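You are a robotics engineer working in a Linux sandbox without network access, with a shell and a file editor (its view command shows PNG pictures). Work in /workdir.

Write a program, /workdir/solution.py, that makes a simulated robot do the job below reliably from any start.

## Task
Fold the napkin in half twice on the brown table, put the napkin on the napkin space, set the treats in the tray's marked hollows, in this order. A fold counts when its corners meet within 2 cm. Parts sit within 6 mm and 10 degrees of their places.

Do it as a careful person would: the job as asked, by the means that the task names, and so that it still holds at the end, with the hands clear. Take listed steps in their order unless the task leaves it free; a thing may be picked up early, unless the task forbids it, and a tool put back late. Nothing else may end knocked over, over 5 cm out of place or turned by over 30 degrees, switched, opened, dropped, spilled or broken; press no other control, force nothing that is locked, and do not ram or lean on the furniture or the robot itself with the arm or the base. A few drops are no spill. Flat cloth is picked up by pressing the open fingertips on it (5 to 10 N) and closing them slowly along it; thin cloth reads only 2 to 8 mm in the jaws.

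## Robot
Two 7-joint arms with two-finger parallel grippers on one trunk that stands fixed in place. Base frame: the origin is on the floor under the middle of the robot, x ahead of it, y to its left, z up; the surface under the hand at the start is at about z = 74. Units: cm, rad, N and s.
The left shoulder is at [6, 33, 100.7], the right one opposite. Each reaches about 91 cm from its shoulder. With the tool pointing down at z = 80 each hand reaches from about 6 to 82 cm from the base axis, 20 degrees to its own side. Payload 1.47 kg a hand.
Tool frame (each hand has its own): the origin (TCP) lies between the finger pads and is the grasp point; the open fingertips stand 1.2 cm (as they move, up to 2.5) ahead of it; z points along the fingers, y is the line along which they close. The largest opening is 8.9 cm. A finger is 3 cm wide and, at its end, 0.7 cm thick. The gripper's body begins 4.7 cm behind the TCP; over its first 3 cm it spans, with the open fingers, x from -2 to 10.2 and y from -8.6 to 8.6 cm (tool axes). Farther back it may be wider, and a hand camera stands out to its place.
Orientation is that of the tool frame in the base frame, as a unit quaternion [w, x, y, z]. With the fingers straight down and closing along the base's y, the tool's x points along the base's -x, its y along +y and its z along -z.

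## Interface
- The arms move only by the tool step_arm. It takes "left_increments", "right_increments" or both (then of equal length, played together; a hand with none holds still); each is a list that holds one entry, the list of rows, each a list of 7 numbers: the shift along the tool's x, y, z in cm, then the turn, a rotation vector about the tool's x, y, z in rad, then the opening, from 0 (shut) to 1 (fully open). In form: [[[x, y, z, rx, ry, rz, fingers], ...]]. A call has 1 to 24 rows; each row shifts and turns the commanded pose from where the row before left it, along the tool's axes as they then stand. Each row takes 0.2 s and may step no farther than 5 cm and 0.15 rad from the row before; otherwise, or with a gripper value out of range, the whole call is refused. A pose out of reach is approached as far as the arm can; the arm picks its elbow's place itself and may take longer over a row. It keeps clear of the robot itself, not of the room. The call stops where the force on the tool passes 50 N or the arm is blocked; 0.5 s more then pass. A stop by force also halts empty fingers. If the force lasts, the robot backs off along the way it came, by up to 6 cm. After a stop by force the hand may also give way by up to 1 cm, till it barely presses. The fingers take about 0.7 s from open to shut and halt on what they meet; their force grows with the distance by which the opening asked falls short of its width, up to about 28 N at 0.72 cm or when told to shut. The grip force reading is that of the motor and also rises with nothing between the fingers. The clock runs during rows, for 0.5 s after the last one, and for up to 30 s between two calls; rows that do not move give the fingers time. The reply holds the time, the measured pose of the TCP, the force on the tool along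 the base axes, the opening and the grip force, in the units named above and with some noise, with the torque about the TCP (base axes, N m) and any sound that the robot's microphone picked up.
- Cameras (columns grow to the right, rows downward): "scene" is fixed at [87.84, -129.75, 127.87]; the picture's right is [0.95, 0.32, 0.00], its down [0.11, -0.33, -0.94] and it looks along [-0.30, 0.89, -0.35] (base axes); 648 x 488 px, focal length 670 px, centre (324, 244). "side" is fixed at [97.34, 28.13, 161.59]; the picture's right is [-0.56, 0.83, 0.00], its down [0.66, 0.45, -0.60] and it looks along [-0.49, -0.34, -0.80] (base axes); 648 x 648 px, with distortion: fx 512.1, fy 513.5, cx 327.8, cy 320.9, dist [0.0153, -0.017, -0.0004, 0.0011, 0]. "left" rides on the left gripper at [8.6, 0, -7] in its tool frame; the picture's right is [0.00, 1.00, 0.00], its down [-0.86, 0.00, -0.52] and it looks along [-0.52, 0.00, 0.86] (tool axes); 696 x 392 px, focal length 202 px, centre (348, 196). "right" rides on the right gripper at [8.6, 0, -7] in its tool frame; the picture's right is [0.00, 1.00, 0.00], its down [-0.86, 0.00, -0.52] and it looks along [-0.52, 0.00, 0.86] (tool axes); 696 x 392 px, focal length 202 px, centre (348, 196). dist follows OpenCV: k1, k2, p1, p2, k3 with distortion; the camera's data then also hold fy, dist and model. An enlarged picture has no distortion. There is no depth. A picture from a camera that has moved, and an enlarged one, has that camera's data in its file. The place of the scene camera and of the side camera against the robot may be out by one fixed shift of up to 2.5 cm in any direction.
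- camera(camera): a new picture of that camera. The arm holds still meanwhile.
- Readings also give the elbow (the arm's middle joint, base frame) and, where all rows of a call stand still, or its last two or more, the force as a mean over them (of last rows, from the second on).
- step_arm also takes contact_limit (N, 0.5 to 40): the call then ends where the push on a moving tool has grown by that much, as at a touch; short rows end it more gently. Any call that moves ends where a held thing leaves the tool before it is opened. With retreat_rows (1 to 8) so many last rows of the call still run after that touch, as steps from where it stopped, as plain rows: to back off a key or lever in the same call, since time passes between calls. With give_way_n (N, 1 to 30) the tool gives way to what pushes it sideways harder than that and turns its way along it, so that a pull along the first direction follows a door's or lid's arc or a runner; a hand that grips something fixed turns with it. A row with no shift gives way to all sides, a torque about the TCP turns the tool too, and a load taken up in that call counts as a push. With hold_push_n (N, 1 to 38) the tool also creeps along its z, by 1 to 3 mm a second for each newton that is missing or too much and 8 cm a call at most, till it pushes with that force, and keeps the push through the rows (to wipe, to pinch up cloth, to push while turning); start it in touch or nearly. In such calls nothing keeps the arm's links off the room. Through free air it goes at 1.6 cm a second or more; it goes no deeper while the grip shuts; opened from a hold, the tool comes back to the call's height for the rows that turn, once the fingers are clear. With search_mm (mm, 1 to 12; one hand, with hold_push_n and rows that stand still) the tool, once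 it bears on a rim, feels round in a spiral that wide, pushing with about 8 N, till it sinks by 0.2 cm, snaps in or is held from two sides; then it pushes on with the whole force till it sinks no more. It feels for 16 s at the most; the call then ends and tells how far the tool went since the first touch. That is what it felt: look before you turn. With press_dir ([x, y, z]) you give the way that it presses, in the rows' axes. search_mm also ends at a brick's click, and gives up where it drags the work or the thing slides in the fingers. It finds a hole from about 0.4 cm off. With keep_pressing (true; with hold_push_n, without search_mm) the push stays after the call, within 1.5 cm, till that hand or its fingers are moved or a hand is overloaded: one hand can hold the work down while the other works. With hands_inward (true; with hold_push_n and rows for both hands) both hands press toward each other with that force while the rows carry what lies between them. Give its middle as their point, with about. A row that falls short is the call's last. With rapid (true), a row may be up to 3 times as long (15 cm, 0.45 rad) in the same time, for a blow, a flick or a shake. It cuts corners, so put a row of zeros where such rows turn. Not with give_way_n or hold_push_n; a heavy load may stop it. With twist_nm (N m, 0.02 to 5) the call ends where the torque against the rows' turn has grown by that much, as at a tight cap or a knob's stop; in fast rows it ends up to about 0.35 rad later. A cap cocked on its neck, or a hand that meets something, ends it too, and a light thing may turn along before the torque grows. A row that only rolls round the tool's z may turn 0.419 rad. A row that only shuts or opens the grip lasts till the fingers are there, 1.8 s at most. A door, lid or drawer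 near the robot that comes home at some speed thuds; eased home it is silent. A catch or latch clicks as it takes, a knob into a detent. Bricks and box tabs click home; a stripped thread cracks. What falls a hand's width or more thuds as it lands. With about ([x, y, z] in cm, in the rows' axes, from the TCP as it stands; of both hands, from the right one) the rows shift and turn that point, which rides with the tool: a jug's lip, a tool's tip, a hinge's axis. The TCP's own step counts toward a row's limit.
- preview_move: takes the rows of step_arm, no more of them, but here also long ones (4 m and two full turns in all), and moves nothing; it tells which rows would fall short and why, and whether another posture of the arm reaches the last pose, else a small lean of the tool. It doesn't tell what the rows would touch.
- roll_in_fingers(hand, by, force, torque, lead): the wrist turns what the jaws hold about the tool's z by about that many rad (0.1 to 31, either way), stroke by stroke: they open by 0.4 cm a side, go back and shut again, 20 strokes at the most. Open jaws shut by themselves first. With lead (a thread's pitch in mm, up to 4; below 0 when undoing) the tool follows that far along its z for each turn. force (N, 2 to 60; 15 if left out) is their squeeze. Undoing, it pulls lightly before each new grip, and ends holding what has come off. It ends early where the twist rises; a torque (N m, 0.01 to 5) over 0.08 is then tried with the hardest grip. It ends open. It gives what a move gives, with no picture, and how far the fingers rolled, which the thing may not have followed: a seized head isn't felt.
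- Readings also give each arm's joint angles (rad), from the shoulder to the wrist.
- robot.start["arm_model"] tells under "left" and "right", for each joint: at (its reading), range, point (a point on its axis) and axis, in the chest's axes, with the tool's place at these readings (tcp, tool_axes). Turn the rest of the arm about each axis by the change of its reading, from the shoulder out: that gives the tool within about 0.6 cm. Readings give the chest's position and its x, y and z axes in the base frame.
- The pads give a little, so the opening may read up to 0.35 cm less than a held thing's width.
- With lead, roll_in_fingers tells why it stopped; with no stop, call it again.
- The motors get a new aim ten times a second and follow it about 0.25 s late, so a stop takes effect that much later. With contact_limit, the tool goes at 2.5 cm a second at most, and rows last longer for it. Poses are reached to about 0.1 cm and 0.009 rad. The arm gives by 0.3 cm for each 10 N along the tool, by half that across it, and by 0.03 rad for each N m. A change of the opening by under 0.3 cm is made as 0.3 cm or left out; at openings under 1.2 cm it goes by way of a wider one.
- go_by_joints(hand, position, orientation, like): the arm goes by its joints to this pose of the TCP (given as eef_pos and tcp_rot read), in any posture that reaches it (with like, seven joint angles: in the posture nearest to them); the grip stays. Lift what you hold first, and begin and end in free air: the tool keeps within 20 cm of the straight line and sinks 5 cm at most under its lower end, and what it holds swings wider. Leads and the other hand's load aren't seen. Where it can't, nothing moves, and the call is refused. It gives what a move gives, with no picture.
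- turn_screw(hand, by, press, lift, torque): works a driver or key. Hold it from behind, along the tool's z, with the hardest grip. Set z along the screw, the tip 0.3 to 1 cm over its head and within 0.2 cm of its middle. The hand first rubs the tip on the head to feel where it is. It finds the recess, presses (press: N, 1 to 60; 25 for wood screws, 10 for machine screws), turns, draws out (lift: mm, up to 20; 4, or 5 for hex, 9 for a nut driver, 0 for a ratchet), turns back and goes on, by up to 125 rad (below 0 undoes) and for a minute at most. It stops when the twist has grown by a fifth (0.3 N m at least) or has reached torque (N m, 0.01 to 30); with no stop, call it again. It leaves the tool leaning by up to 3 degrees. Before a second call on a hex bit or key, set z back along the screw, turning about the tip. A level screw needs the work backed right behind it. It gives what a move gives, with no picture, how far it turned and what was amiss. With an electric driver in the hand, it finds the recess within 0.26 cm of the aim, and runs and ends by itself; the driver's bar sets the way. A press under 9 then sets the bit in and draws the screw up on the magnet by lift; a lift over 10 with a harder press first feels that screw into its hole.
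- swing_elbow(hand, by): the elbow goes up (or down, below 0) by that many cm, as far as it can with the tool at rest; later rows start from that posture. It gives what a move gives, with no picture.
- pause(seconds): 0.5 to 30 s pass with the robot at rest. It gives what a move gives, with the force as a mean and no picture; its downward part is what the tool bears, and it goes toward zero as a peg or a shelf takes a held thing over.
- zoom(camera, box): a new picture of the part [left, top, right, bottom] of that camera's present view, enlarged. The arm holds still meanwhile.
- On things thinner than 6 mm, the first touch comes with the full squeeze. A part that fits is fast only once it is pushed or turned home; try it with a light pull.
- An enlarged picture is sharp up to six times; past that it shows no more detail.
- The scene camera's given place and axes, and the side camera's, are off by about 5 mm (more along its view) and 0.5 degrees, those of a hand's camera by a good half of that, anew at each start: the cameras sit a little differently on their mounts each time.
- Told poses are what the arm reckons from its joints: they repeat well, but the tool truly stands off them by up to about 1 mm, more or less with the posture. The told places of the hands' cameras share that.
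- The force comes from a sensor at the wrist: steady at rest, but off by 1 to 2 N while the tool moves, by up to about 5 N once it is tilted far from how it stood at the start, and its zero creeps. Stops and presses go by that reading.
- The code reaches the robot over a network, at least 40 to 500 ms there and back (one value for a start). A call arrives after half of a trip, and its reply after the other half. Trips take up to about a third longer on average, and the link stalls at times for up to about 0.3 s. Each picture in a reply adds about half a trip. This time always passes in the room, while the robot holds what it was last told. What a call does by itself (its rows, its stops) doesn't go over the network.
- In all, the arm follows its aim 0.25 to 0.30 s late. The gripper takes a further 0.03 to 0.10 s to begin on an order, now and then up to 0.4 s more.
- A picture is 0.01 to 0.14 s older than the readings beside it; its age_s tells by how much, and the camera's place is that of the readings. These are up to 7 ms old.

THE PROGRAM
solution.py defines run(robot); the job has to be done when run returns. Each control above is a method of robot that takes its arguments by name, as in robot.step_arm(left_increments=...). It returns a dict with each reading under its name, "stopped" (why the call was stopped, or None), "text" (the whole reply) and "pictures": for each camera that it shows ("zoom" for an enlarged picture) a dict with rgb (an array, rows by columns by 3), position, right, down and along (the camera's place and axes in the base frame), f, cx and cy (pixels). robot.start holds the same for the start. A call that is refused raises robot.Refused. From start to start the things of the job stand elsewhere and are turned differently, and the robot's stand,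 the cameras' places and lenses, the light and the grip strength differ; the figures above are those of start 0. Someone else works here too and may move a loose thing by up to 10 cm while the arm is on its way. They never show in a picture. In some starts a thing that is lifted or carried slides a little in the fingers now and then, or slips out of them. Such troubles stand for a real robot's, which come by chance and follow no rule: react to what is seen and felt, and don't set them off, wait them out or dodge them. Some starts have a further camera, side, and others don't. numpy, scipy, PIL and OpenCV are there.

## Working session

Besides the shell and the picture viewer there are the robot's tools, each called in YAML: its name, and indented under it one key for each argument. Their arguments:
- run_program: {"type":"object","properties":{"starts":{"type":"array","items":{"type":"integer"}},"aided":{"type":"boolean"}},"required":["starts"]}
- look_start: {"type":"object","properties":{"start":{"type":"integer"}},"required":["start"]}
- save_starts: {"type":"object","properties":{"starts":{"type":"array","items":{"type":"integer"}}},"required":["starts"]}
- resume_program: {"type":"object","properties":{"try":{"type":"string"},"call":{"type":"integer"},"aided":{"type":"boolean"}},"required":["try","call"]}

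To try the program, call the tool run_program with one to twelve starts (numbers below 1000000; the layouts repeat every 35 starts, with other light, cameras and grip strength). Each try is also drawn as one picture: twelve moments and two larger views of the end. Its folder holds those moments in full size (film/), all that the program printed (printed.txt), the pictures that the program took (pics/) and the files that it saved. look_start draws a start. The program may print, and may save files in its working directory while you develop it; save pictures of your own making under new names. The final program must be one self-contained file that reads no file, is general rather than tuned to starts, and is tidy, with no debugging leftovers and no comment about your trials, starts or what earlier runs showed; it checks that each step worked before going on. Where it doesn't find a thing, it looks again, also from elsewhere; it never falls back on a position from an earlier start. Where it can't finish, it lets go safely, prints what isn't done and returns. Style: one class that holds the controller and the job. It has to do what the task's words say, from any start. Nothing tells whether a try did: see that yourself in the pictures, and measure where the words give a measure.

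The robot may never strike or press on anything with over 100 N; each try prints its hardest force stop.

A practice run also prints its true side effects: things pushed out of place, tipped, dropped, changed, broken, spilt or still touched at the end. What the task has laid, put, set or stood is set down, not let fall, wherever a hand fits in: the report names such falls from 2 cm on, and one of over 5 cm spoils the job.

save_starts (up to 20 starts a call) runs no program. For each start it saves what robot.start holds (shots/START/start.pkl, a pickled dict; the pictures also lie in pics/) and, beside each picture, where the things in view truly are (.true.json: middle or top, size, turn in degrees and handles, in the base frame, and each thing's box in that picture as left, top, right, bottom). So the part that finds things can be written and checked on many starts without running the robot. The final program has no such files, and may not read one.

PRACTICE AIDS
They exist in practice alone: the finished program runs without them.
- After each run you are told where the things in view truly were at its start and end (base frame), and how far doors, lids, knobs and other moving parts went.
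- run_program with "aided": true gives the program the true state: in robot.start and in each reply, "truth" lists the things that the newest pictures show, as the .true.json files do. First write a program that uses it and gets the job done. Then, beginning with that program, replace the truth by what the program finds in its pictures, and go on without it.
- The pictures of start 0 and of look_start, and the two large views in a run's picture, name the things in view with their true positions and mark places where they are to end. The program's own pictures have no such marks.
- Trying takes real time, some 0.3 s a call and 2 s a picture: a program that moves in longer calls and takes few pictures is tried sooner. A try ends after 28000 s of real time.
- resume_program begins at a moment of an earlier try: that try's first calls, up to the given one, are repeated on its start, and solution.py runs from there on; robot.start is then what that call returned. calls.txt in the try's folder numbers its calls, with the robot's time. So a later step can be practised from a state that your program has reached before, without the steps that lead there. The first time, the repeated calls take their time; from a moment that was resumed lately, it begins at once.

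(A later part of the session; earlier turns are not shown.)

```bash
cd /workdir && cat src/i_job.py src/h_treats.py
```

```text
    # ------------------------------------------------------------------- job

    def withdraw(self, hand):
        """Set down whatever a hand still holds, and take it clear of the table."""
        if 0.05 < self.width(hand) and self.opening[hand] < self.width(hand) and self.now[hand + '_finger_force'] > 1.5:
            self.move(hand, at(self.pose(hand)[0], TABLE + 3), step=0.5, contact_limit=5)
            self.set_opening(hand, np.linspace(self.width(hand), min(self.width(hand) + 3, FULL_OPENING), 5))
        self.park(hand)

    def work(self):
        steps = {'look round': self.survey,
                 'fold the napkin in half': lambda: self.fold(FIRST_FOLD),
                 'fold it in half again': lambda: self.fold(SECOND_FOLD),
                 'put it on the napkin space': self.move_napkin,
                 'set the treats in their hollows': self.set_treats}
        for number, step in enumerate(steps.values()):
            try:
                step()
            except (Failed, self.robot.Refused) as trouble:
                print(f"{trouble}. Not done: {'; '.join(list(steps)[number:])}.")
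                break
        else:
            print('The napkin lies folded on its space and all treats sit in their hollows.')
        for hand in HANDS:
            self.withdraw(hand)

    def note(self, *a):
        pass


def run(robot):
    TreatTrayJob(robot).work()
    # ------------------------------------------------------ finding a treat

    def refresh(self, names):
        """Look again where these treats stand, from further places while some are not seen; gives those."""
        known = [self.treats[name][0] for name in names if name in self.treats]
        unseen = {name for name in names if name not in self.treats or not self.on_tray(self.treats[name][0])}
        for spot in [np.mean(known, axis=0) if known else (68, -22), (70, -38), (68, -6)]:
            if unseen:
                unseen -= self.note_treats(self.look('right', at(spot, TABLE), 30, 46), spot)
        return unseen

    def hunt(self, name, spot):
        """Enter where a wide view of a spot shows the treat, on the table or astray on the tray."""
        view = self.look('right', at(spot, TABLE), 30, 48)
        self.find_tray(view, self.tray[0], 12)
        found = (self.find_treat(view, name, spot, 45, allowed=self.on_bare_table)
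                 or self.find_treat(view, name, spot, 30, TRAY_TOP, self.on_tray))
        if found:
            self.treats[name] = found
        return bool(found)

    def sight(self, name):
        """Enter a treat's exact place, as seen from straight above; False if it is not near where it was."""
        for _ in range(3):
            near = self.treats[name][0]
            floor = self.floor_under(name, near)
            views = (self.look('right', at(near, floor + TREATS[name].level), 14, 28, 0, slant) for slant in (0, -22))
            if not (found := next(filter(None, (self.find_treat(view, name, near, 13, floor) for view in views)), None)):
                break
            self.treats[name] = found
            if apart(found[0], near) < 2.5 and floor == self.floor_under(name, found[0]):
                return True
        return False

    def locate(self, name):
        """The middle of a treat, hunted for if it is not where it was last seen."""
        spots = [(70, -30), (66, 0), (62, -55), self.tray[0], (48, 25)]
        if name in self.treats:
            if self.sight(name):
                return self.treats[name][0]
            if name == 'milk':
                self.raise_bottle()
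            spots.insert(0, self.treats[name][0])
        if not any(self.hunt(name, spot) and self.sight(name) for spot in spots):
            raise Failed('I cannot find it')
        return self.treats[name][0]

    def floor_under(self, name, point):
        if not self.on_tray(point):
            return TABLE
        in_space = (point - self.tray[0]) @ heading(self.tray[1]) < 1.3
        return TRAY_FLOOR + 0.5 if in_space or apart(point, self.hollow(name, 0)) < 1.3 else TRAY_TOP

    def find_stem(self, name, unseen):
        """Which way a fruit's stem points; if it shows from no side, the direction given for that."""
        centre, evidence = self.treats[name][0], 0
        for swing, slant in (0, 0), (0, -35), (0, 35), (90, 0):
            view = self.look('right', centre, 5, 24, swing, slant)
            evidence = evidence + self.stem_evidence(view, name, centre)
            stem = DIRECTIONS[evidence.argmax()]
            self.note('stem', name, slant, evidence.max(), tilt(stem), bearing(stem))
            if tilt(stem) < ASKEW and evidence.max() > 0.1:
                break
        return stem if evidence.max() > 0.1 else unseen

    def sits(self, view, name):
        """Whether a picture of the tray shows the treat in its hollow."""
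        hollow = self.hollow(name, TRAY_FLOOR + TREATS[name].level)
        found = self.find_treat(view, name, hollow, 3, TRAY_FLOOR)
        self.note('sits', name, found and (found[0] - hollow, wrap(found[1] - self.tray[1] - 90, 180)))
        return bool(found) and apart(found[0], hollow) < (0.38 if name == 'carrot' else 0.48)

    def inspect(self, names):
        """Look which of these treats sit in their hollows; a doubtful one is looked at from elsewhere too."""
        view = self.view_tray(10, 36)
        self.seated |= set(names)
        for name in [name for name in names if not self.sits(view, name)]:
            for swing, slant in (30, 0), (0, -22):
                view = self.look('right', self.hollow(name, TRAY_FLOOR + TREATS[name].level), 20, 34, swing, slant)
                self.find_tray(view, self.tray[0], 12)
                if self.sits(view, name):
                    break
            else:
                self.seated.remove(name)

    # ----------------------------------------------------- handling a treat

    def best_hold(self, hand, name, centre, floor, axis, leans, rolls=(0,)):
        """The (merit, side, lean, roll) that is within reach and keeps the hand farthest from the other treats."""
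        out, obstacles = self.outward(hand, centre), self.obstacles(name)
        swings = [wrap(axis + k - out) for k in (0, 180)] if name in LONG else range(-120, 121, 10)
        options = []
        for swing, lean, roll in itertools.product(swings, leans, rolls):
            position, axes = holding(name, centre, floor, out + swing, lean, roll)
            strain = max(self.strain(hand, position + z * UP, axes) for z in (0, 8)) + max(abs(swing) - 155, 0)
            room = clearance(position, axes, TREATS[name].width + 2, obstacles)
            merit = min(room, 2.5) - 3 * strain - abs(swing) / 200 - abs(lean - 14) / 30 - abs(roll) / 20
            options.append((merit, out + swing, lean, roll))
        return max(options)

    def plan_pick(self, hand, name):
        centre, angle = self.treats[name]
        leans = range(2, 33 if apart(centre, self.shoulder(hand)) < EASY_REACH else 57, 6)
        rolls = range(-24, 25, 8) if name in LONG else (0,)
        return self.best_hold(hand, name, centre, self.floor_under(name, centre), angle, leans, rolls)

    def holds(self, hand, name):
        treat = TREATS[name]
        return treat.squeeze + 0.12 < self.width(hand) < treat.width + 0.6 and self.now[hand + '_finger_force'] > 1.5

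    def grip(self, hand, name, position, axes):
        """Lower the open hand round a treat and shut it; if that fails, lift it clear again."""
        treat = TREATS[name]
        self.move(hand, position, step=0.5, contact_limit=8)
        if self.is_at(hand, position, axes):
            self.set_opening(hand, [*np.arange(treat.squeeze, treat.width + 1.15, 0.4)[::-1], treat.squeeze])
            if self.holds(hand, name):
                return True
        self.let_go(hand, treat.width + 2.2)
        return False

    def let_go(self, hand, opening):
        position, axes = self.pose(hand)
        self.set_opening(hand, [*np.linspace(self.width(hand), opening, 5)[1:], opening])
        self.follow([{hand: (position + z * UP, axes, None)} for z in (1, 3, 11)], step=3)

    def pick(self, hand, name, wary):
        """Take a treat, if wary only after a last look that it is still there; True if it is held."""
        treat, (centre, angle) = TREATS[name], self.treats[name]
        position, axes = holding(name, centre, self.floor_under(name, centre), *self.plan_pick(hand, name)[1:])
        if not self.travel(hand, position + (treat.height - treat.grip + 3) * UP, axes, treat.width + 2.2):
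            return False
        view = self.shoot(hand, centre, 8)
        fits = [self.snap(view, treat.outline, feature, centre, angle, treat.bulge) for feature in treat.features]
        self.note('again', name, [(share, again - centre) for share, again, _ in fits])
        if wary and not any(share > 0.5 and apart(again, centre) < 0.7 for share, again, _ in fits):
            return False
        return self.grip(hand, name, position, axes)

    def lowest_route(self, hand, name, start, end):
        """Path for a held treat that bends round the others, and the level to keep its underside at."""
        others, share = self.obstacles(name), np.linspace(0, 1, 13)[:, None]
        lowest = TRAY_TOP + 1.5 if len(self.treats) >= len(WANTED) else TABLE + 6
        routes = []
        for bend in 0, -4, 4, -8, 8, -12, 12:
            path = start + share * (end - start) + bend * np.sin(np.pi * share) * heading(bearing(end - start) + 90)
            gaps = np.linalg.norm(others[:, None, :2] - path[None, 2:-2, :2], axis=2).min(1)
            level = max(lowest, others[gaps < (8.5 if name in LONG else 6.5), 2].max(initial=0) + 1.2,
                        others[gaps < 12, 2].max(initial=0) - 4)
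            far = max(apart(point, self.shoulder(hand)) - apart(start, self.shoulder(hand)) for point in path)
            if bend == 0 or (far < 2 and path[:, 0].min() > end[0] - 2):
                routes.append((level + 0.1 * abs(bend), level, path))
        return min(routes, key=lambda route: route[0])[1:]

    def carry(self, hand, name, target, floor):
        """Carry the held treat low, to above the pose in which it would stand on the floor."""
        start, axes = self.pose(hand)
        level, path = self.lowest_route(hand, name, start, target[0])
        height = level + target[0][2] - floor
        swings = [wrap(bearing(a[:, 0]) - self.outward(hand, p)) for p, a in ((start, axes), target)]
        route = [(start + 0.7 * UP, axes), (at(start, height), axes)] if start[2] < height - 0.7 else []
        for share, point in zip(np.linspace(0, 1, 13)[2::2], path[2::2]):
            side = self.outward(hand, point) + np.interp(share, (0, 1), swings)
            route.append((at(point, height), leaning(side + 180, lean_of(axes)) @ pointing_down(side)))
        self.follow([{hand: (*pose, None)} for pose in route], step=1.2 if name == 'milk' else 2.5)

    def put_down(self, hand, name, position, axes):
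        """Set the held treat down with the hand in this pose."""
        self.carry(hand, name, (position, axes), self.floor_under(name, position))
        self.move(hand, position - 0.3 * UP, axes, step=0.3, contact_limit=4)
        self.let_go(hand, TREATS[name].width + 1.8)

    def free_shift(self, hand, name, position, axes):
        """The shift that takes a treat, held in this pose, to a free place on the table near the right arm."""
        treat, centre, things = TREATS[name], self.treats[name][0], self.things(name)
        needed, down = 3 + np.abs(treat.outline[:, :2]).max(), (TABLE - self.floor_under(name, centre)) * UP

        def cost(shift):
            room = min(apart(thing, centre + shift) for thing in things) * self.on_bare_table(centre + shift)
            crowding = max(0, needed - room, 1.5 - clearance(position + shift, axes, treat.width + 2, things),
                           *(self.bounds[0] - (centre + shift)[:2]), *((centre + shift)[:2] - self.bounds[1]))
            far = max(apart(centre + shift, self.shoulder('right')), 58) + np.linalg.norm(shift) / 3
            return far + 5 * (crowding + self.strain(hand, position + shift, axes))

        return min((length * heading(way) + down for length in (1, 5, 9, 13, 18) for way in range(0, 360, 15)), key=cost)

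    def fetch(self, name, wary, turned=0.):
        """Bring a treat nearer and turn it by so many degrees, with the hand that reaches it best."""
        centre, angle = self.treats[name]
        hand = min(HANDS, key=lambda one: apart(centre, self.shoulder(one)))
        if hand == 'left':
            self.park('right')
        if self.pick(hand, name, wary):
            (position, axes), spin = self.pose(hand), turn(UP, turned)
            position, axes = centre + spin @ (position - centre), spin @ axes
            shift = self.free_shift(hand, name, position, axes)
            self.note('fetch', hand, centre, shift, lean_of(axes), turned)
            self.put_down(hand, name, position + shift, axes)
            self.treats[name] = centre + shift, angle + turned
        if hand == 'left':
            self.park('left')

    def plan_pitch(self, name, stem):
        """(tilt that is left, first pose, last pose) of the best way to pitch a treat's stem or neck upward."""
        centre, wide = self.treats[name][0], TREATS[name].width + 2.2
        centre = at(centre, self.floor_under(name, centre) + TREATS[name].width / 2)
        things = self.obstacles(name) if self.on_tray(centre) else self.things(name)
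        out = self.outward('right', centre)
        swings = wrap(bearing(stem) - out + np.array([0, 180])) if name == FALLEN else np.arange(-120, 121, 10)

        def poses(side, height):
            for lean in range(-40, 66, 5):
                axes = leaning(side + 180, lean) @ pointing_down(side)
                position = centre + height * UP - 1.3 * axes[:, 2]
                lowest = position[2] + min((axes @ corner)[2] for corner in ((10.5, 0, -4.7), (-4.5, 0, -7.7)))
                if (lowest > TABLE + 2 and not self.strain('right', position + 5 * UP, axes)
                        and clearance(position, axes, wide, things) > 0.7):
                    yield position, axes

        options = [(tilt(last[1] @ first[1].T @ stem), first, last) for side in out + swings[np.abs(swings) < 150]
                   for first, last in itertools.product(poses(side, 0), poses(side, 2.95 if name == FALLEN else 0))]
        return min(options, key=lambda one: one[0] + sum(tilt(-axes[:, 2]) for _, axes in one[1:]) / 20, default=(180,))

    def turn_upright(self, name, stem):
        """Take a treat that lies askew, pitch it up and set it down; it is first moved if the arm lacks room for that."""
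        (centre, angle), wide = self.treats[name], TREATS[name].width + 2.2
        left, *poses = self.plan_pitch(name, stem)
        self.note('upright', left, [(bearing(axes[:, 0]), lean_of(axes)) for _, axes in poses])
        if name == FALLEN and left > 3:
            self.fetch(name, True, wrap(self.outward('right', centre) + 90 - angle, 180))
        elif left > max(tilt(stem) - 35, 15) and not self.on_tray(centre):
            self.fetch(name, True)
        elif poses and self.travel('right', poses[0][0] + 5 * UP, poses[0][1], wide) and self.grip('right', name, *poses[0]):
            rise = 2.5 if name == FALLEN else 1.2
            self.follow([{'right': (position + rise * UP, axes, None)} for position, axes in poses], step=0.5)
            self.move('right', poses[1][0] - 0.9 * UP, poses[1][1], step=0.15, contact_limit=3)
            self.let_go('right', wide)

    def raise_bottle(self):
        """Stand the milk up again if it has fallen over."""
        self.treats[FALLEN] = self.treats.pop('milk')
        for attempt in range(6):
            if not (self.sight(FALLEN) or not attempt and self.hunt(FALLEN, self.treats[FALLEN][0]) and self.sight(FALLEN)):
                break
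            self.turn_upright(FALLEN, heading(self.treats[FALLEN][1]))
        self.treats['milk'] = at(self.treats.pop(FALLEN)[0], TABLE + TREATS['milk'].level), 0.

    def seat(self, name):
        """Carry the held treat to its hollow and set it down there; False if it is lost on the way."""
        origin = self.pose('right')
        floor, lean = TRAY_TOP if name == 'carrot' else TRAY_FLOOR, lean_of(origin[1])
        for _ in range(5):
            hollow = self.hollow(name, 0)
            side = self.best_hold('right', name, hollow, floor, self.tray[1] + 90, (lean,))[1]
            self.carry('right', name, holding(name, hollow, floor, side, lean), floor)
            for rise in 0, 7, 14:
                if rise:
                    self.move('right', self.pose('right')[0] + 7 * UP)
                if not self.holds('right', name):
                    self.treats[name] = at(self.pose('right')[0], TABLE + TREATS[name].level), 0.
                    return False
                if self.find_tray(self.shoot('right', at(hollow, TRAY_TOP), 18 + rise), self.tray[0], 12):
                    break
            if apart(hollow, self.hollow(name, 0)) < 1:
                break
        if name == 'carrot':
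            side += wrap(self.tray[1] + 90 - side, 180)
        position, axes = holding(name, self.hollow(name, 0), floor, side, lean)
        self.follow([{'right': (at(position, z), axes, None)} for z in (self.pose('right')[0][2], position[2] + 2.4)], step=2)
        self.move('right', position - 0.3 * UP, axes, step=0.15, contact_limit=4)
        high = self.pose('right')[0][2] - position[2]
        self.note('down', name, high, self.width('right'))
        if high > 1.6 and not self.now['stopped'] and self.holds('right', name):
            self.put_down('right', name, *origin)
            return False
        if 0.75 < high < 1.6 and name in ('pie', 'milk') and self.holds('right', name):
            still = [[[0, 0, 0, 0, 0, 0, self.opening['right'] / FULL_OPENING]] * 3]
            self.call('step_arm', right_increments=still, hold_push_n=5, search_mm=5, press_dir=(-axes[2]).tolist())
            self.note('search', self.pose('right')[0] - position)
        self.treats[name] = self.hollow(name, TRAY_FLOOR + TREATS[name].level), self.tray[1] + 90
        self.let_go('right', TREATS[name].width + 1.8)
        return True

    def set_treat(self, name, attempt):
        """One try at a treat: it is fetched if it lies far off, turned up if askew, and else taken to its hollow."""
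        wary, mind_stem = attempt % 3 < 2, name in STEMS and attempt < 8
        if apart(self.locate(name), self.shoulder('right')) > EASY_REACH:
            self.fetch(name, wary)
        elif mind_stem and tilt(stem := self.find_stem(name, heading(0) if attempt else UP)) > ASKEW:
            self.turn_upright(name, stem)
        elif self.pick('right', name, wary) and self.seat(name):
            self.inspect([name, *self.seated])
            if mind_stem and name in self.seated and tilt(self.find_stem(name, UP)) > ASKEW:
                self.seated.remove(name)

    def set_treats(self):
        tries = dict.fromkeys(WANTED, 0)
        while waiting := [name for name in WANTED if name not in self.seated and tries[name] < 11]:
            unseen = self.refresh(waiting)
            ease = {name: 1.5 if name in unseen else min(self.plan_pick('right', name)[0], 0.8) for name in waiting}
            name = max(waiting, key=lambda one: ease[one] - tries[one] / 2)
            try:
                self.set_treat(name, tries[name])
            except Failed as trouble:
                print(f'The {name}: {trouble}.')
                tries[name] += 3
            tries[name] += 1
        if missing := [name for name in WANTED if name not in self.seated]:
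            raise Failed(f"I cannot seat the {', the '.join(missing)}")
```

```bash
cd /workdir && cat src/c_camera.py src/d_napkin_vision.py src/f_survey.py; cat exp/quick.py exp/st.py exp/v.py exp/job.py
```

```text
    # ------------------------------------------------------------- cameras

    def projection(self, picture, mount=None):
        """3 x 4 camera matrix of a hand's picture, with the camera's mounting error taken out."""
        mount = self.mount[picture['hand']] if mount is None else mount
        told = np.array([picture['right'], picture['down'], picture['along']])
        axes = Rotation.from_rotvec(mount[3:]).as_matrix() @ told
        lens = np.array([[picture['f'], 0, picture['cx'] - 0.5], [0, picture['f'], picture['cy'] - 0.5], [0, 0, 1]])
        return lens @ np.c_[axes, -axes @ (picture['position'] + told.T @ mount[:3])]

    def pixels(self, picture, points, mount=None):
        matrix = self.projection(picture, mount)
        seen = np.asarray(points) @ matrix[:, :3].T + matrix[:, 3]
        return seen[..., :2] / seen[..., 2:]

    def on_plane(self, picture, pixels, z):
        matrix = self.projection(picture)
        inverse = np.linalg.inv(matrix[:, :3])
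        eye = -inverse @ matrix[:, 3]
        pixels = np.asarray(pixels, float)
        rays = np.concatenate([pixels, np.ones_like(pixels[..., :1])], axis=-1) @ inverse.T
        return eye + rays * (z - eye[2]) / rays[..., 2:]

    def shoot(self, hand, target, radius):
        """Enlarged picture of a ball of this radius round the target, from where the hand is."""
        position, axes = self.pose(hand)
        corners = target + radius * np.array([heading(a) for a in range(0, 360, 30)])
        x, y, z = ((corners - position) @ axes - CAMERA_IN_TOOL).T
        depth = np.maximum(0.856 * z - 0.517 * x, 1)
        lens = self.robot.start['pictures'][hand]
        size = np.array(lens['rgb'].shape[1::-1])
        seen = lens['f'] * np.c_[y, -0.856 * x - 0.517 * z] / depth[:, None] + [lens['cx'], lens['cy']]
        low, high = np.clip(seen.min(0), 0, size), np.clip(seen.max(0), 0, size)
        extent = size * np.clip(np.max((high - low) / size), 1 / 6, 1)
        low = np.clip((low + high - extent) / 2, 0, size - extent)
        reply = self.call('zoom', camera=hand, box=np.r_[low, low + extent].round().astype(int).tolist())
        return dict(reply['pictures']['zoom'], hand=hand)

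    def viewpoint(self, hand, target, distance, swing=0., slant=0.):
        """Pose from which the camera sees the target; swing turns the hand, slant leans it aside and out of glare."""
        out = self.outward(hand, target)
        overhead = leaning(out + 90, slant) @ leaning(out + swing + 180, 14) @ pointing_down(out + swing)
        for lean in range(0, 50, 4):
            axes = leaning(out + 180, lean) @ overhead
            position = target - axes @ (distance * CLEAR_RAY + CAMERA_IN_TOOL)
            if self.spare_reach(hand, position, axes) > 2:
                break
        return position, axes

    def look(self, hand, target, radius, distance, swing=0., slant=0.):
        self.travel(hand, *self.viewpoint(hand, target, distance, swing, slant))
        return self.shoot(hand, target, radius)

    def sample(self, picture, points, blur=0.):
        """Colours at a 2-D array of places, smoothed over about blur cm; NaN outside the picture."""
        image = picture['rgb'].astype(np.float32)
        sigma = blur * picture['f'] / np.linalg.norm(points.reshape(-1, 3).mean(0) - picture['position'])
        if sigma > 0.3:
            image = cv2.GaussianBlur(image, (0, 0), sigma)
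        return cv2.remap(image, self.pixels(picture, points).astype(np.float32), None, cv2.INTER_LINEAR,
                         borderValue=(np.nan,) * 3)

    def top_view(self, picture, centre, angle, half, scale):
        """The picture laid flat on the centre's level: rows run along the bearing, columns to its left."""
        along, across = (np.arange(-round(h * scale), round(h * scale) + 1) / scale for h in half)
        places = centre + along[:, None, None] * heading(angle) + across[None, :, None] * heading(angle + 90)
        return self.sample(picture, places, 0.4 / scale), places

    # ------------------------------------------------------ seeing the napkin

    def find_napkin(self, picture, size, near, radius, angles):
        """Middle and bearing of the napkin's top layer of this size, on the level of near, or None."""
        along, across = (np.arange(-side / 2 - 1, side / 2 + 1.1, 0.4) for side in size)
        template = plaid(along - (NAPKIN - size[0]) / 2, across + (NAPKIN - size[1]) / 2)
        template[np.abs(along) > size[0] / 2] = template[:, np.abs(across) > size[1] / 2] = 0.2
        fits = []
        for angle in angles:
            view, places = self.top_view(picture, near, angle, np.divide(size, 2) + 1 + radius, 2.5)
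            score, index = best_match(redness(view), template)
            fits.append((score, place_of(places, index), angle))
        score, middle, angle = max(fits, key=lambda fit: fit[0])
        self.note('napkin', size, score, middle, angle)
        return (middle, angle) if score > 0.5 else None

    def stray_cloth(self, picture, middle, angle, size):
        """Area of the red cloth that shows more than a fold's tolerance outside the top layer."""
        view, places = self.top_view(picture, middle, angle, np.divide(size, 2) + 3, 5)
        red, beyond = redness(view), outside(places, middle, angle, size)
        limit = (np.nanpercentile(red[beyond < 0], 75) + np.nanmedian(red[beyond > 2])) / 2
        return np.sum(red[beyond > 2] > limit) / 25

    def crossing(self, picture, near, angle, slack=1.3):
        """The crossing of two bands that lies near a place, on that place's level, or None."""
        steps = np.arange(-2, 2.01, 0.1)
        view, places = self.top_view(picture, near, angle, (2 + slack,) * 2, 10)
        score, index = best_match(redness(view), plaid(steps, steps))
        found = place_of(places, index)
        whole = not np.isnan(view[tuple(slice(max(0, round(i) - 18), round(i) + 19) for i in index)]).any()
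        return found if score > 0.7 and whole and np.abs(index / 10 - 2 - slack).max() < slack - 0.05 else None

    def calibrate(self, hand, pictures, middle, angle):
        """Find how a hand's camera truly sits on its mount, from several views of the plaid."""
        grid = np.array([middle + PITCH * (i * heading(angle) + k * heading(angle + 90))
                         for i in range(-2, 3) for k in range(-2, 3)])
        sightings = []
        for picture in pictures:
            found = [self.crossing(picture, place, angle) for place in grid]
            seen = [n for n, place in enumerate(found) if place is not None]
            if len(seen) >= 6:
                sightings.append((picture, seen, self.pixels(picture, [found[n] for n in seen])))

        def residuals(values):
            mount, offsets = values[:6] * MOUNT_ERROR, values[6:].reshape(-1, 3)
            parts = [values[:6], (offsets / [20, 20, 0.05]).ravel()]
            for picture, seen, pixels in sightings:
                weight = np.linalg.norm(picture['position'] - middle) / picture['f'] / 0.03
                parts.append((self.pixels(picture, (grid + offsets)[seen], mount) - pixels).ravel() * weight)
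            return np.concatenate(parts)

        fit = optimize.least_squares(residuals, np.zeros(6 + grid.size), method='lm')
        fit = optimize.least_squares(residuals, fit.x, loss='soft_l1', x_scale='jac', max_nfev=30)
        if len(sightings) < 3 or np.median(np.abs(fit.fun)) > 2 or np.abs(fit.x[:6]).max() > 5:
            return False
        self.mount[hand] = fit.x[:6] * MOUNT_ERROR
        return True

    # ---------------------------------------------------------- looking round

    def survey(self):
        """Find the napkin, the tray and the treats, and calibrate both hand cameras on the napkin."""
        self.park('right')
        for x, y in (52, 22), (45, 40), (62, 5), (45, -5):
            left_view = self.look('left', np.array([x, y, TABLE]), 30, 56)
            napkin = self.find_napkin(left_view, OPEN, np.array([x, y, TABLE]), 28, range(135, 225, 2))
            if napkin:
                break
        else:
            raise Failed('I cannot find the napkin')
        for hand in HANDS:
            if hand == 'right':
                self.park('left')
            for attempt in range(3):
                middle, angle = napkin
                sideways = heading(self.outward(hand, middle) + 90)
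                views = []
                for shift, distance, swing in (-7, 42, -90), (0, 30, 0), (7, 42, 90), (-8, 48, 20):
                    self.travel(hand, *self.viewpoint(hand, middle + shift * sideways, distance + 2 * attempt, swing))
                    views.append(self.shoot(hand, middle, 19))
                if self.calibrate(hand, views, middle, angle):
                    break
                view = self.look(hand, middle, 30, 50)
                napkin = self.find_napkin(view, OPEN, middle, 15, range(135, 225, 2)) or napkin
        for x, y in (52, -25), (45, -45), (45, -5), (65, -25):
            right_view = self.look('right', np.array([x, y, TABLE]), 30, 56)
            if self.find_tray(right_view, (x, y), 32):
                break
        else:
            raise Failed('I cannot find the tray')
        self.napkin = *napkin, OPEN
        self.note_treats(right_view, (x + 10, y))
        self.refresh(WANTED)
        things = np.r_[placed(rectangle(*OPEN), *napkin), self.things()]
        self.bounds = things[:, :2].min(0), things[:, :2].max(0)

    def view_tray(self, along=0., distance=44):
        """Look at the tray afresh, aiming this far along it from its middle; gives the picture."""
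        for farther, swing in (0, 0), (10, 40), (14, -40):
            target = placed((along, 0), *self.tray)
            view = self.look('right', target, 0.6 * (distance + farther), distance + farther, swing)
            if self.find_tray(view, self.tray[0], 12 + farther):
                return view
        raise Failed('I cannot find the tray any more')

    def hollow(self, name, z):
        return at(placed(TREATS[name].hollow, *self.tray), z)

    def obstacles(self, but=None):
        return np.concatenate([np.zeros((0, 3))] + [surface(name, *place) for name, place in self.treats.items()
                                                    if name != but])

    def things(self, but=None):
        return np.r_[self.obstacles(but), placed(rectangle(*TRAY_SIZE)[::3], *self.tray)]

class Dev(Dev):
    """cloth steps on the truth, for experiments"""
    shift1={'left':0,'right':0}; shift2={'left':(0,0),'right':(0,0)}
    def setup(s):
        TreatTrayJob.park(s,'left'); TreatTrayJob.park(s,'right')
        T=s.T; tr=T['tray']; s.tray=(at(tr['centre'],TRAY_TOP),tr['yaw'])
        for k in WANTED:
            if k in T: s.treats[k]=(at(T[k]['centre'],TABLE+TREATS[k].level),T[k]['yaw'])
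        c=np.array(T['napkin']['own_corners']); a=180+wrap(bearing(c[3]+c[2]-c[0]-c[1]),90); s.napkin=(at(c.mean(0),TABLE),a,OPEN)
        th=np.r_[placed(rectangle(*OPEN),*s.napkin[:2]),s.things()]; s.bounds=th[:,:2].min(0),th[:,:2].max(0)
    def corners(s,c=None):
        s.snapshot('',s.napkin[0] if c is None else c,18); return np.array(s.T['napkin']['own_corners'])
    def view_tray(s): pass
    def see_napkin(s):
        m,a,size=s.napkin; c=s.corners()
        if size==STRIP: a+=wrap(bearing(c[2]-c[3])-a); m=at(placed((.1,-7.85),(c[2]+c[3])/2,a),m[2])
        if size==SQUARE: m=at(placed((1,-.65),np.array(s.T['napkin']['centre']),a),m[2])
        s.napkin=m,a,size; snap=s.snapshot; s.snapshot=lambda *a:0
        s.cloth({OPEN:'open',STRIP:'strip',SQUARE:'square' if m[2]<74.5 else 'tray'}[size]); s.snapshot=snap
        return m,a
    def park(s,h):
        if s.napkin[2]==SQUARE: super().park(h)
    def aim(s,fold,hands):
        hold,(middle,toward,_)=fold.hold,s.napkin
        hover=s.reaching(hold._replace(half=max(hold.half,11)),middle+13*UP,toward,0,fold.opening)
        if len(hands)==1: return super().aim(fold,hands)
        if fold.size==STRIP:
            s.follow([{h:(s.pose(h)[0]+6*UP+(8 if h=='left' else -8)*heading(90),s.pose(h)[1],None) for h in HANDS}])
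        for h in HANDS: s.travel(h,*hover[h])
        return {h:s.reaching(hold,placed(np.add(fold.offsets[h],s.shift2[h] if fold.size==STRIP else (s.shift1[h],0)),middle,toward),toward)[h] for h in HANDS}
    def offs(s,tag,tip,a):
        c=s.corners(tip-6*heading(a)); k=(c-at(tip,74))@np.c_[heading(a),heading(a+90),UP]
        s.note('OFF',tag,'gap',max(np.linalg.norm(p-q) for p in c for q in c),'along',k[:,0].round(1),'across',k[:,1].round(1),'z',k[:,2].round(1))
class Dev(Dev):
    gather=0; rate=.278; push=7
    def park(s,h):
        if s.napkin[2]==SQUARE and s.ferry: TreatTrayJob.park(s,h)
    def lead(s,hold,steps):
        TreatTrayJob.lead(s,hold,steps)
        if s.napkin[2]!=OPEN: s.rec('lead',steps[-1][:2])
    def rec(s,tag,extra=None,look=True):
        d=dict(tag=tag,extra=extra,napkin=s.napkin,t=s.now['time_s'],stopped=s.now.get('stopped'))
        if look: d['c']=s.corners()
        for h in HANDS: d[h]=dict(pose=s.pose(h),F=np.array(s.now[h+'_ft_force']),T=np.array(s.now[h+'_torque']),w=s.width(h),spare=s.spare_reach(h,*s.pose(h)))
        s.R=getattr(s,'R',[])+[d]; pickle.dump(s.R,open('rec.pkl','wb'))
    def see_napkin(s):
        try: return super().see_napkin()
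        finally: s.rec('seen',look=False); s.R[-1]['c']=np.array(s.T['napkin']['own_corners']); pickle.dump(s.R,open('rec.pkl','wb'))
    def close(self,hands,openings):
        for _ in range(6):
            rows = [[[0] * 6 + [width / FULL_OPENING] for width in openings[:24]]]
            reply = self.call('step_arm', hold_push_n=self.push, **{hand + '_increments': rows for hand in hands})
            openings = openings[openings < max(map(self.width, hands))] if reply['stopped'] else openings[24:]
            if not len(openings): break
    def pinch(self,poses,opening,rate):
        if self.napkin[2]==OPEN: return super().pinch(poses,opening,rate)
        sunk = tip_ahead(0) - tip_ahead(opening) - 0.9; rate=self.rate
        self.follow([{hand: (position + sunk * axes[:, 2] + z * UP, axes, opening) for hand, (position, axes, _) in poses.items()} for z in (5, 0)])
        self.rec('above',poses,False)
        if self.gather:
            part=opening-self.gather
            self.close(poses,np.r_[[opening]*3,np.linspace(opening,part,round(self.gather/.33)+1),part]); self.rec('closing')
            rows=[[0,0,z,0,0,0,w/FULL_OPENING] for z,w in ((-.6,part),(-.5,part),(0,part),(0,opening),(0,opening),(1.,opening))]
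            self.call('step_arm',**{h+'_increments':[rows] for h in poses}); self.rec('closing')
        self.close(poses,np.r_[[opening] * 3, np.linspace(opening, 0, round(opening / rate) + 1), 0, 0]); self.rec('closing')
        self.opening.update(dict.fromkeys(poses, 0.))
        self.note('pinch', [(hand, self.width(hand)) for hand in poses])
def trial(j,name,off,lean,gather=0,length=10.8,ferry=False,across=(.3,-.6),opening=FULL_OPENING,**k):
    j.gather=gather; j.ferry=ferry; j.__dict__.update(k); j.note('VAR',name); off-=.1*isinstance(j,Dev)*hasattr(j,'setup')
    j.setup() if hasattr(j,'setup') else j.survey()
    try:
        j.fold(FIRST_FOLD)
        j.fold(SECOND_FOLD._replace(hold=SECOND_FOLD.hold._replace(length=length),lean=lean,opening=opening,behind=length-8.65,offsets={'left':(off,across[0]),'right':(off,across[1])}))
        if ferry: j.move_napkin()
    finally: print(name,*j.gaps,'real %.0f'%(time.time()-j.t0))
@guarded
def run(j):
    name,off,lean=[('l38',-.1,38),('l24',-.1,24)][j.start_no//35%2]
    trial(j,name,off,lean,length=12,opening=8.0,ferry=True)
class Dev(Dev):
    def lead(s,hold,steps): TreatTrayJob.lead(s,hold,steps)
    def move_napkin(s):
        super().move_napkin(); d=s.napkin[1]; t=s.T['napkin']
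        s.note('landed',(np.array(t['centre'])-placed(NAPKIN_SPACE,*s.tray))@np.c_[heading(d),heading(d+90)],'dir',d,'top',t['top_z'])
@guarded
def run(j):
    j.note('VAR',j.start_no%35)
    try: j.work()
    finally:
        j.cloth('end',13); j.snapshot('end',j.tray[0],24); print(*getattr(j,'gaps',[]),j.report_treats(),'real %.0f'%(time.time()-j.t0))
```

```bash
cd /workdir; cat al.py; cat build.py
```

```text
"""per run: corner offsets (along | across, about their mean) of strip, square, tray"""
import sys,glob,re,numpy as np
f=lambda x:' '.join('%4.1f'%v for v in x)
for p in sys.argv[1:]:
  out=[]
  for r in sorted(glob.glob(f'runs/{p}_*')):
    t=open(r+'/log.txt').read(); v=re.search(r' VAR (.*)',t); line=''
    for k in 'strip','square','tray':
        m=re.findall(r'CLOTH %s gap ([\d.]+) along \[(.*?)\] across \[(.*?)\].*top ([\d.]+)'%k,t)
        if not m: continue
        m=m[-1] if k!='strip' else m[0]; al,ac=np.array(m[1].split(),float),np.array(m[2].split(),float)
        if k=='strip': line+=' %s /%s'%(f([al[0]-al[3],al[1]-al[2]]),f([ac[0]-ac[3],ac[1]-ac[2]]))
        else: line+=' | %s /%s =%.1f'%(f(al-al.mean()),f(ac-ac.mean()),float(m[0]))
    out.append('%-4s %4s'%(v and v[1],r.split('start')[1])+line+(' ^%.1f'%(float(m[3])-74.8) if m else ''))
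  print('\n'.join(sorted(out)))
import sys,glob,re
core=''.join(open(f).read() for f in sorted(glob.glob('/workdir/src/*.py')))
clean=re.sub(r'(?m)^ *self\.note\(.*\n','',core).replace('\n    def note(self, *a):\n        pass\n','')
assert '.note(' not in clean and 'def note(' not in clean
open('/workdir/core.py','w').write(core)
tail=''.join(open(f).read() for f in ['/workdir/exp/devbase.py']+sys.argv[1:])
open('/workdir/solution.py','w').write(core+tail if len(sys.argv)>1 else clean)
compile(open('/workdir/solution.py').read(),'solution.py','exec')
```

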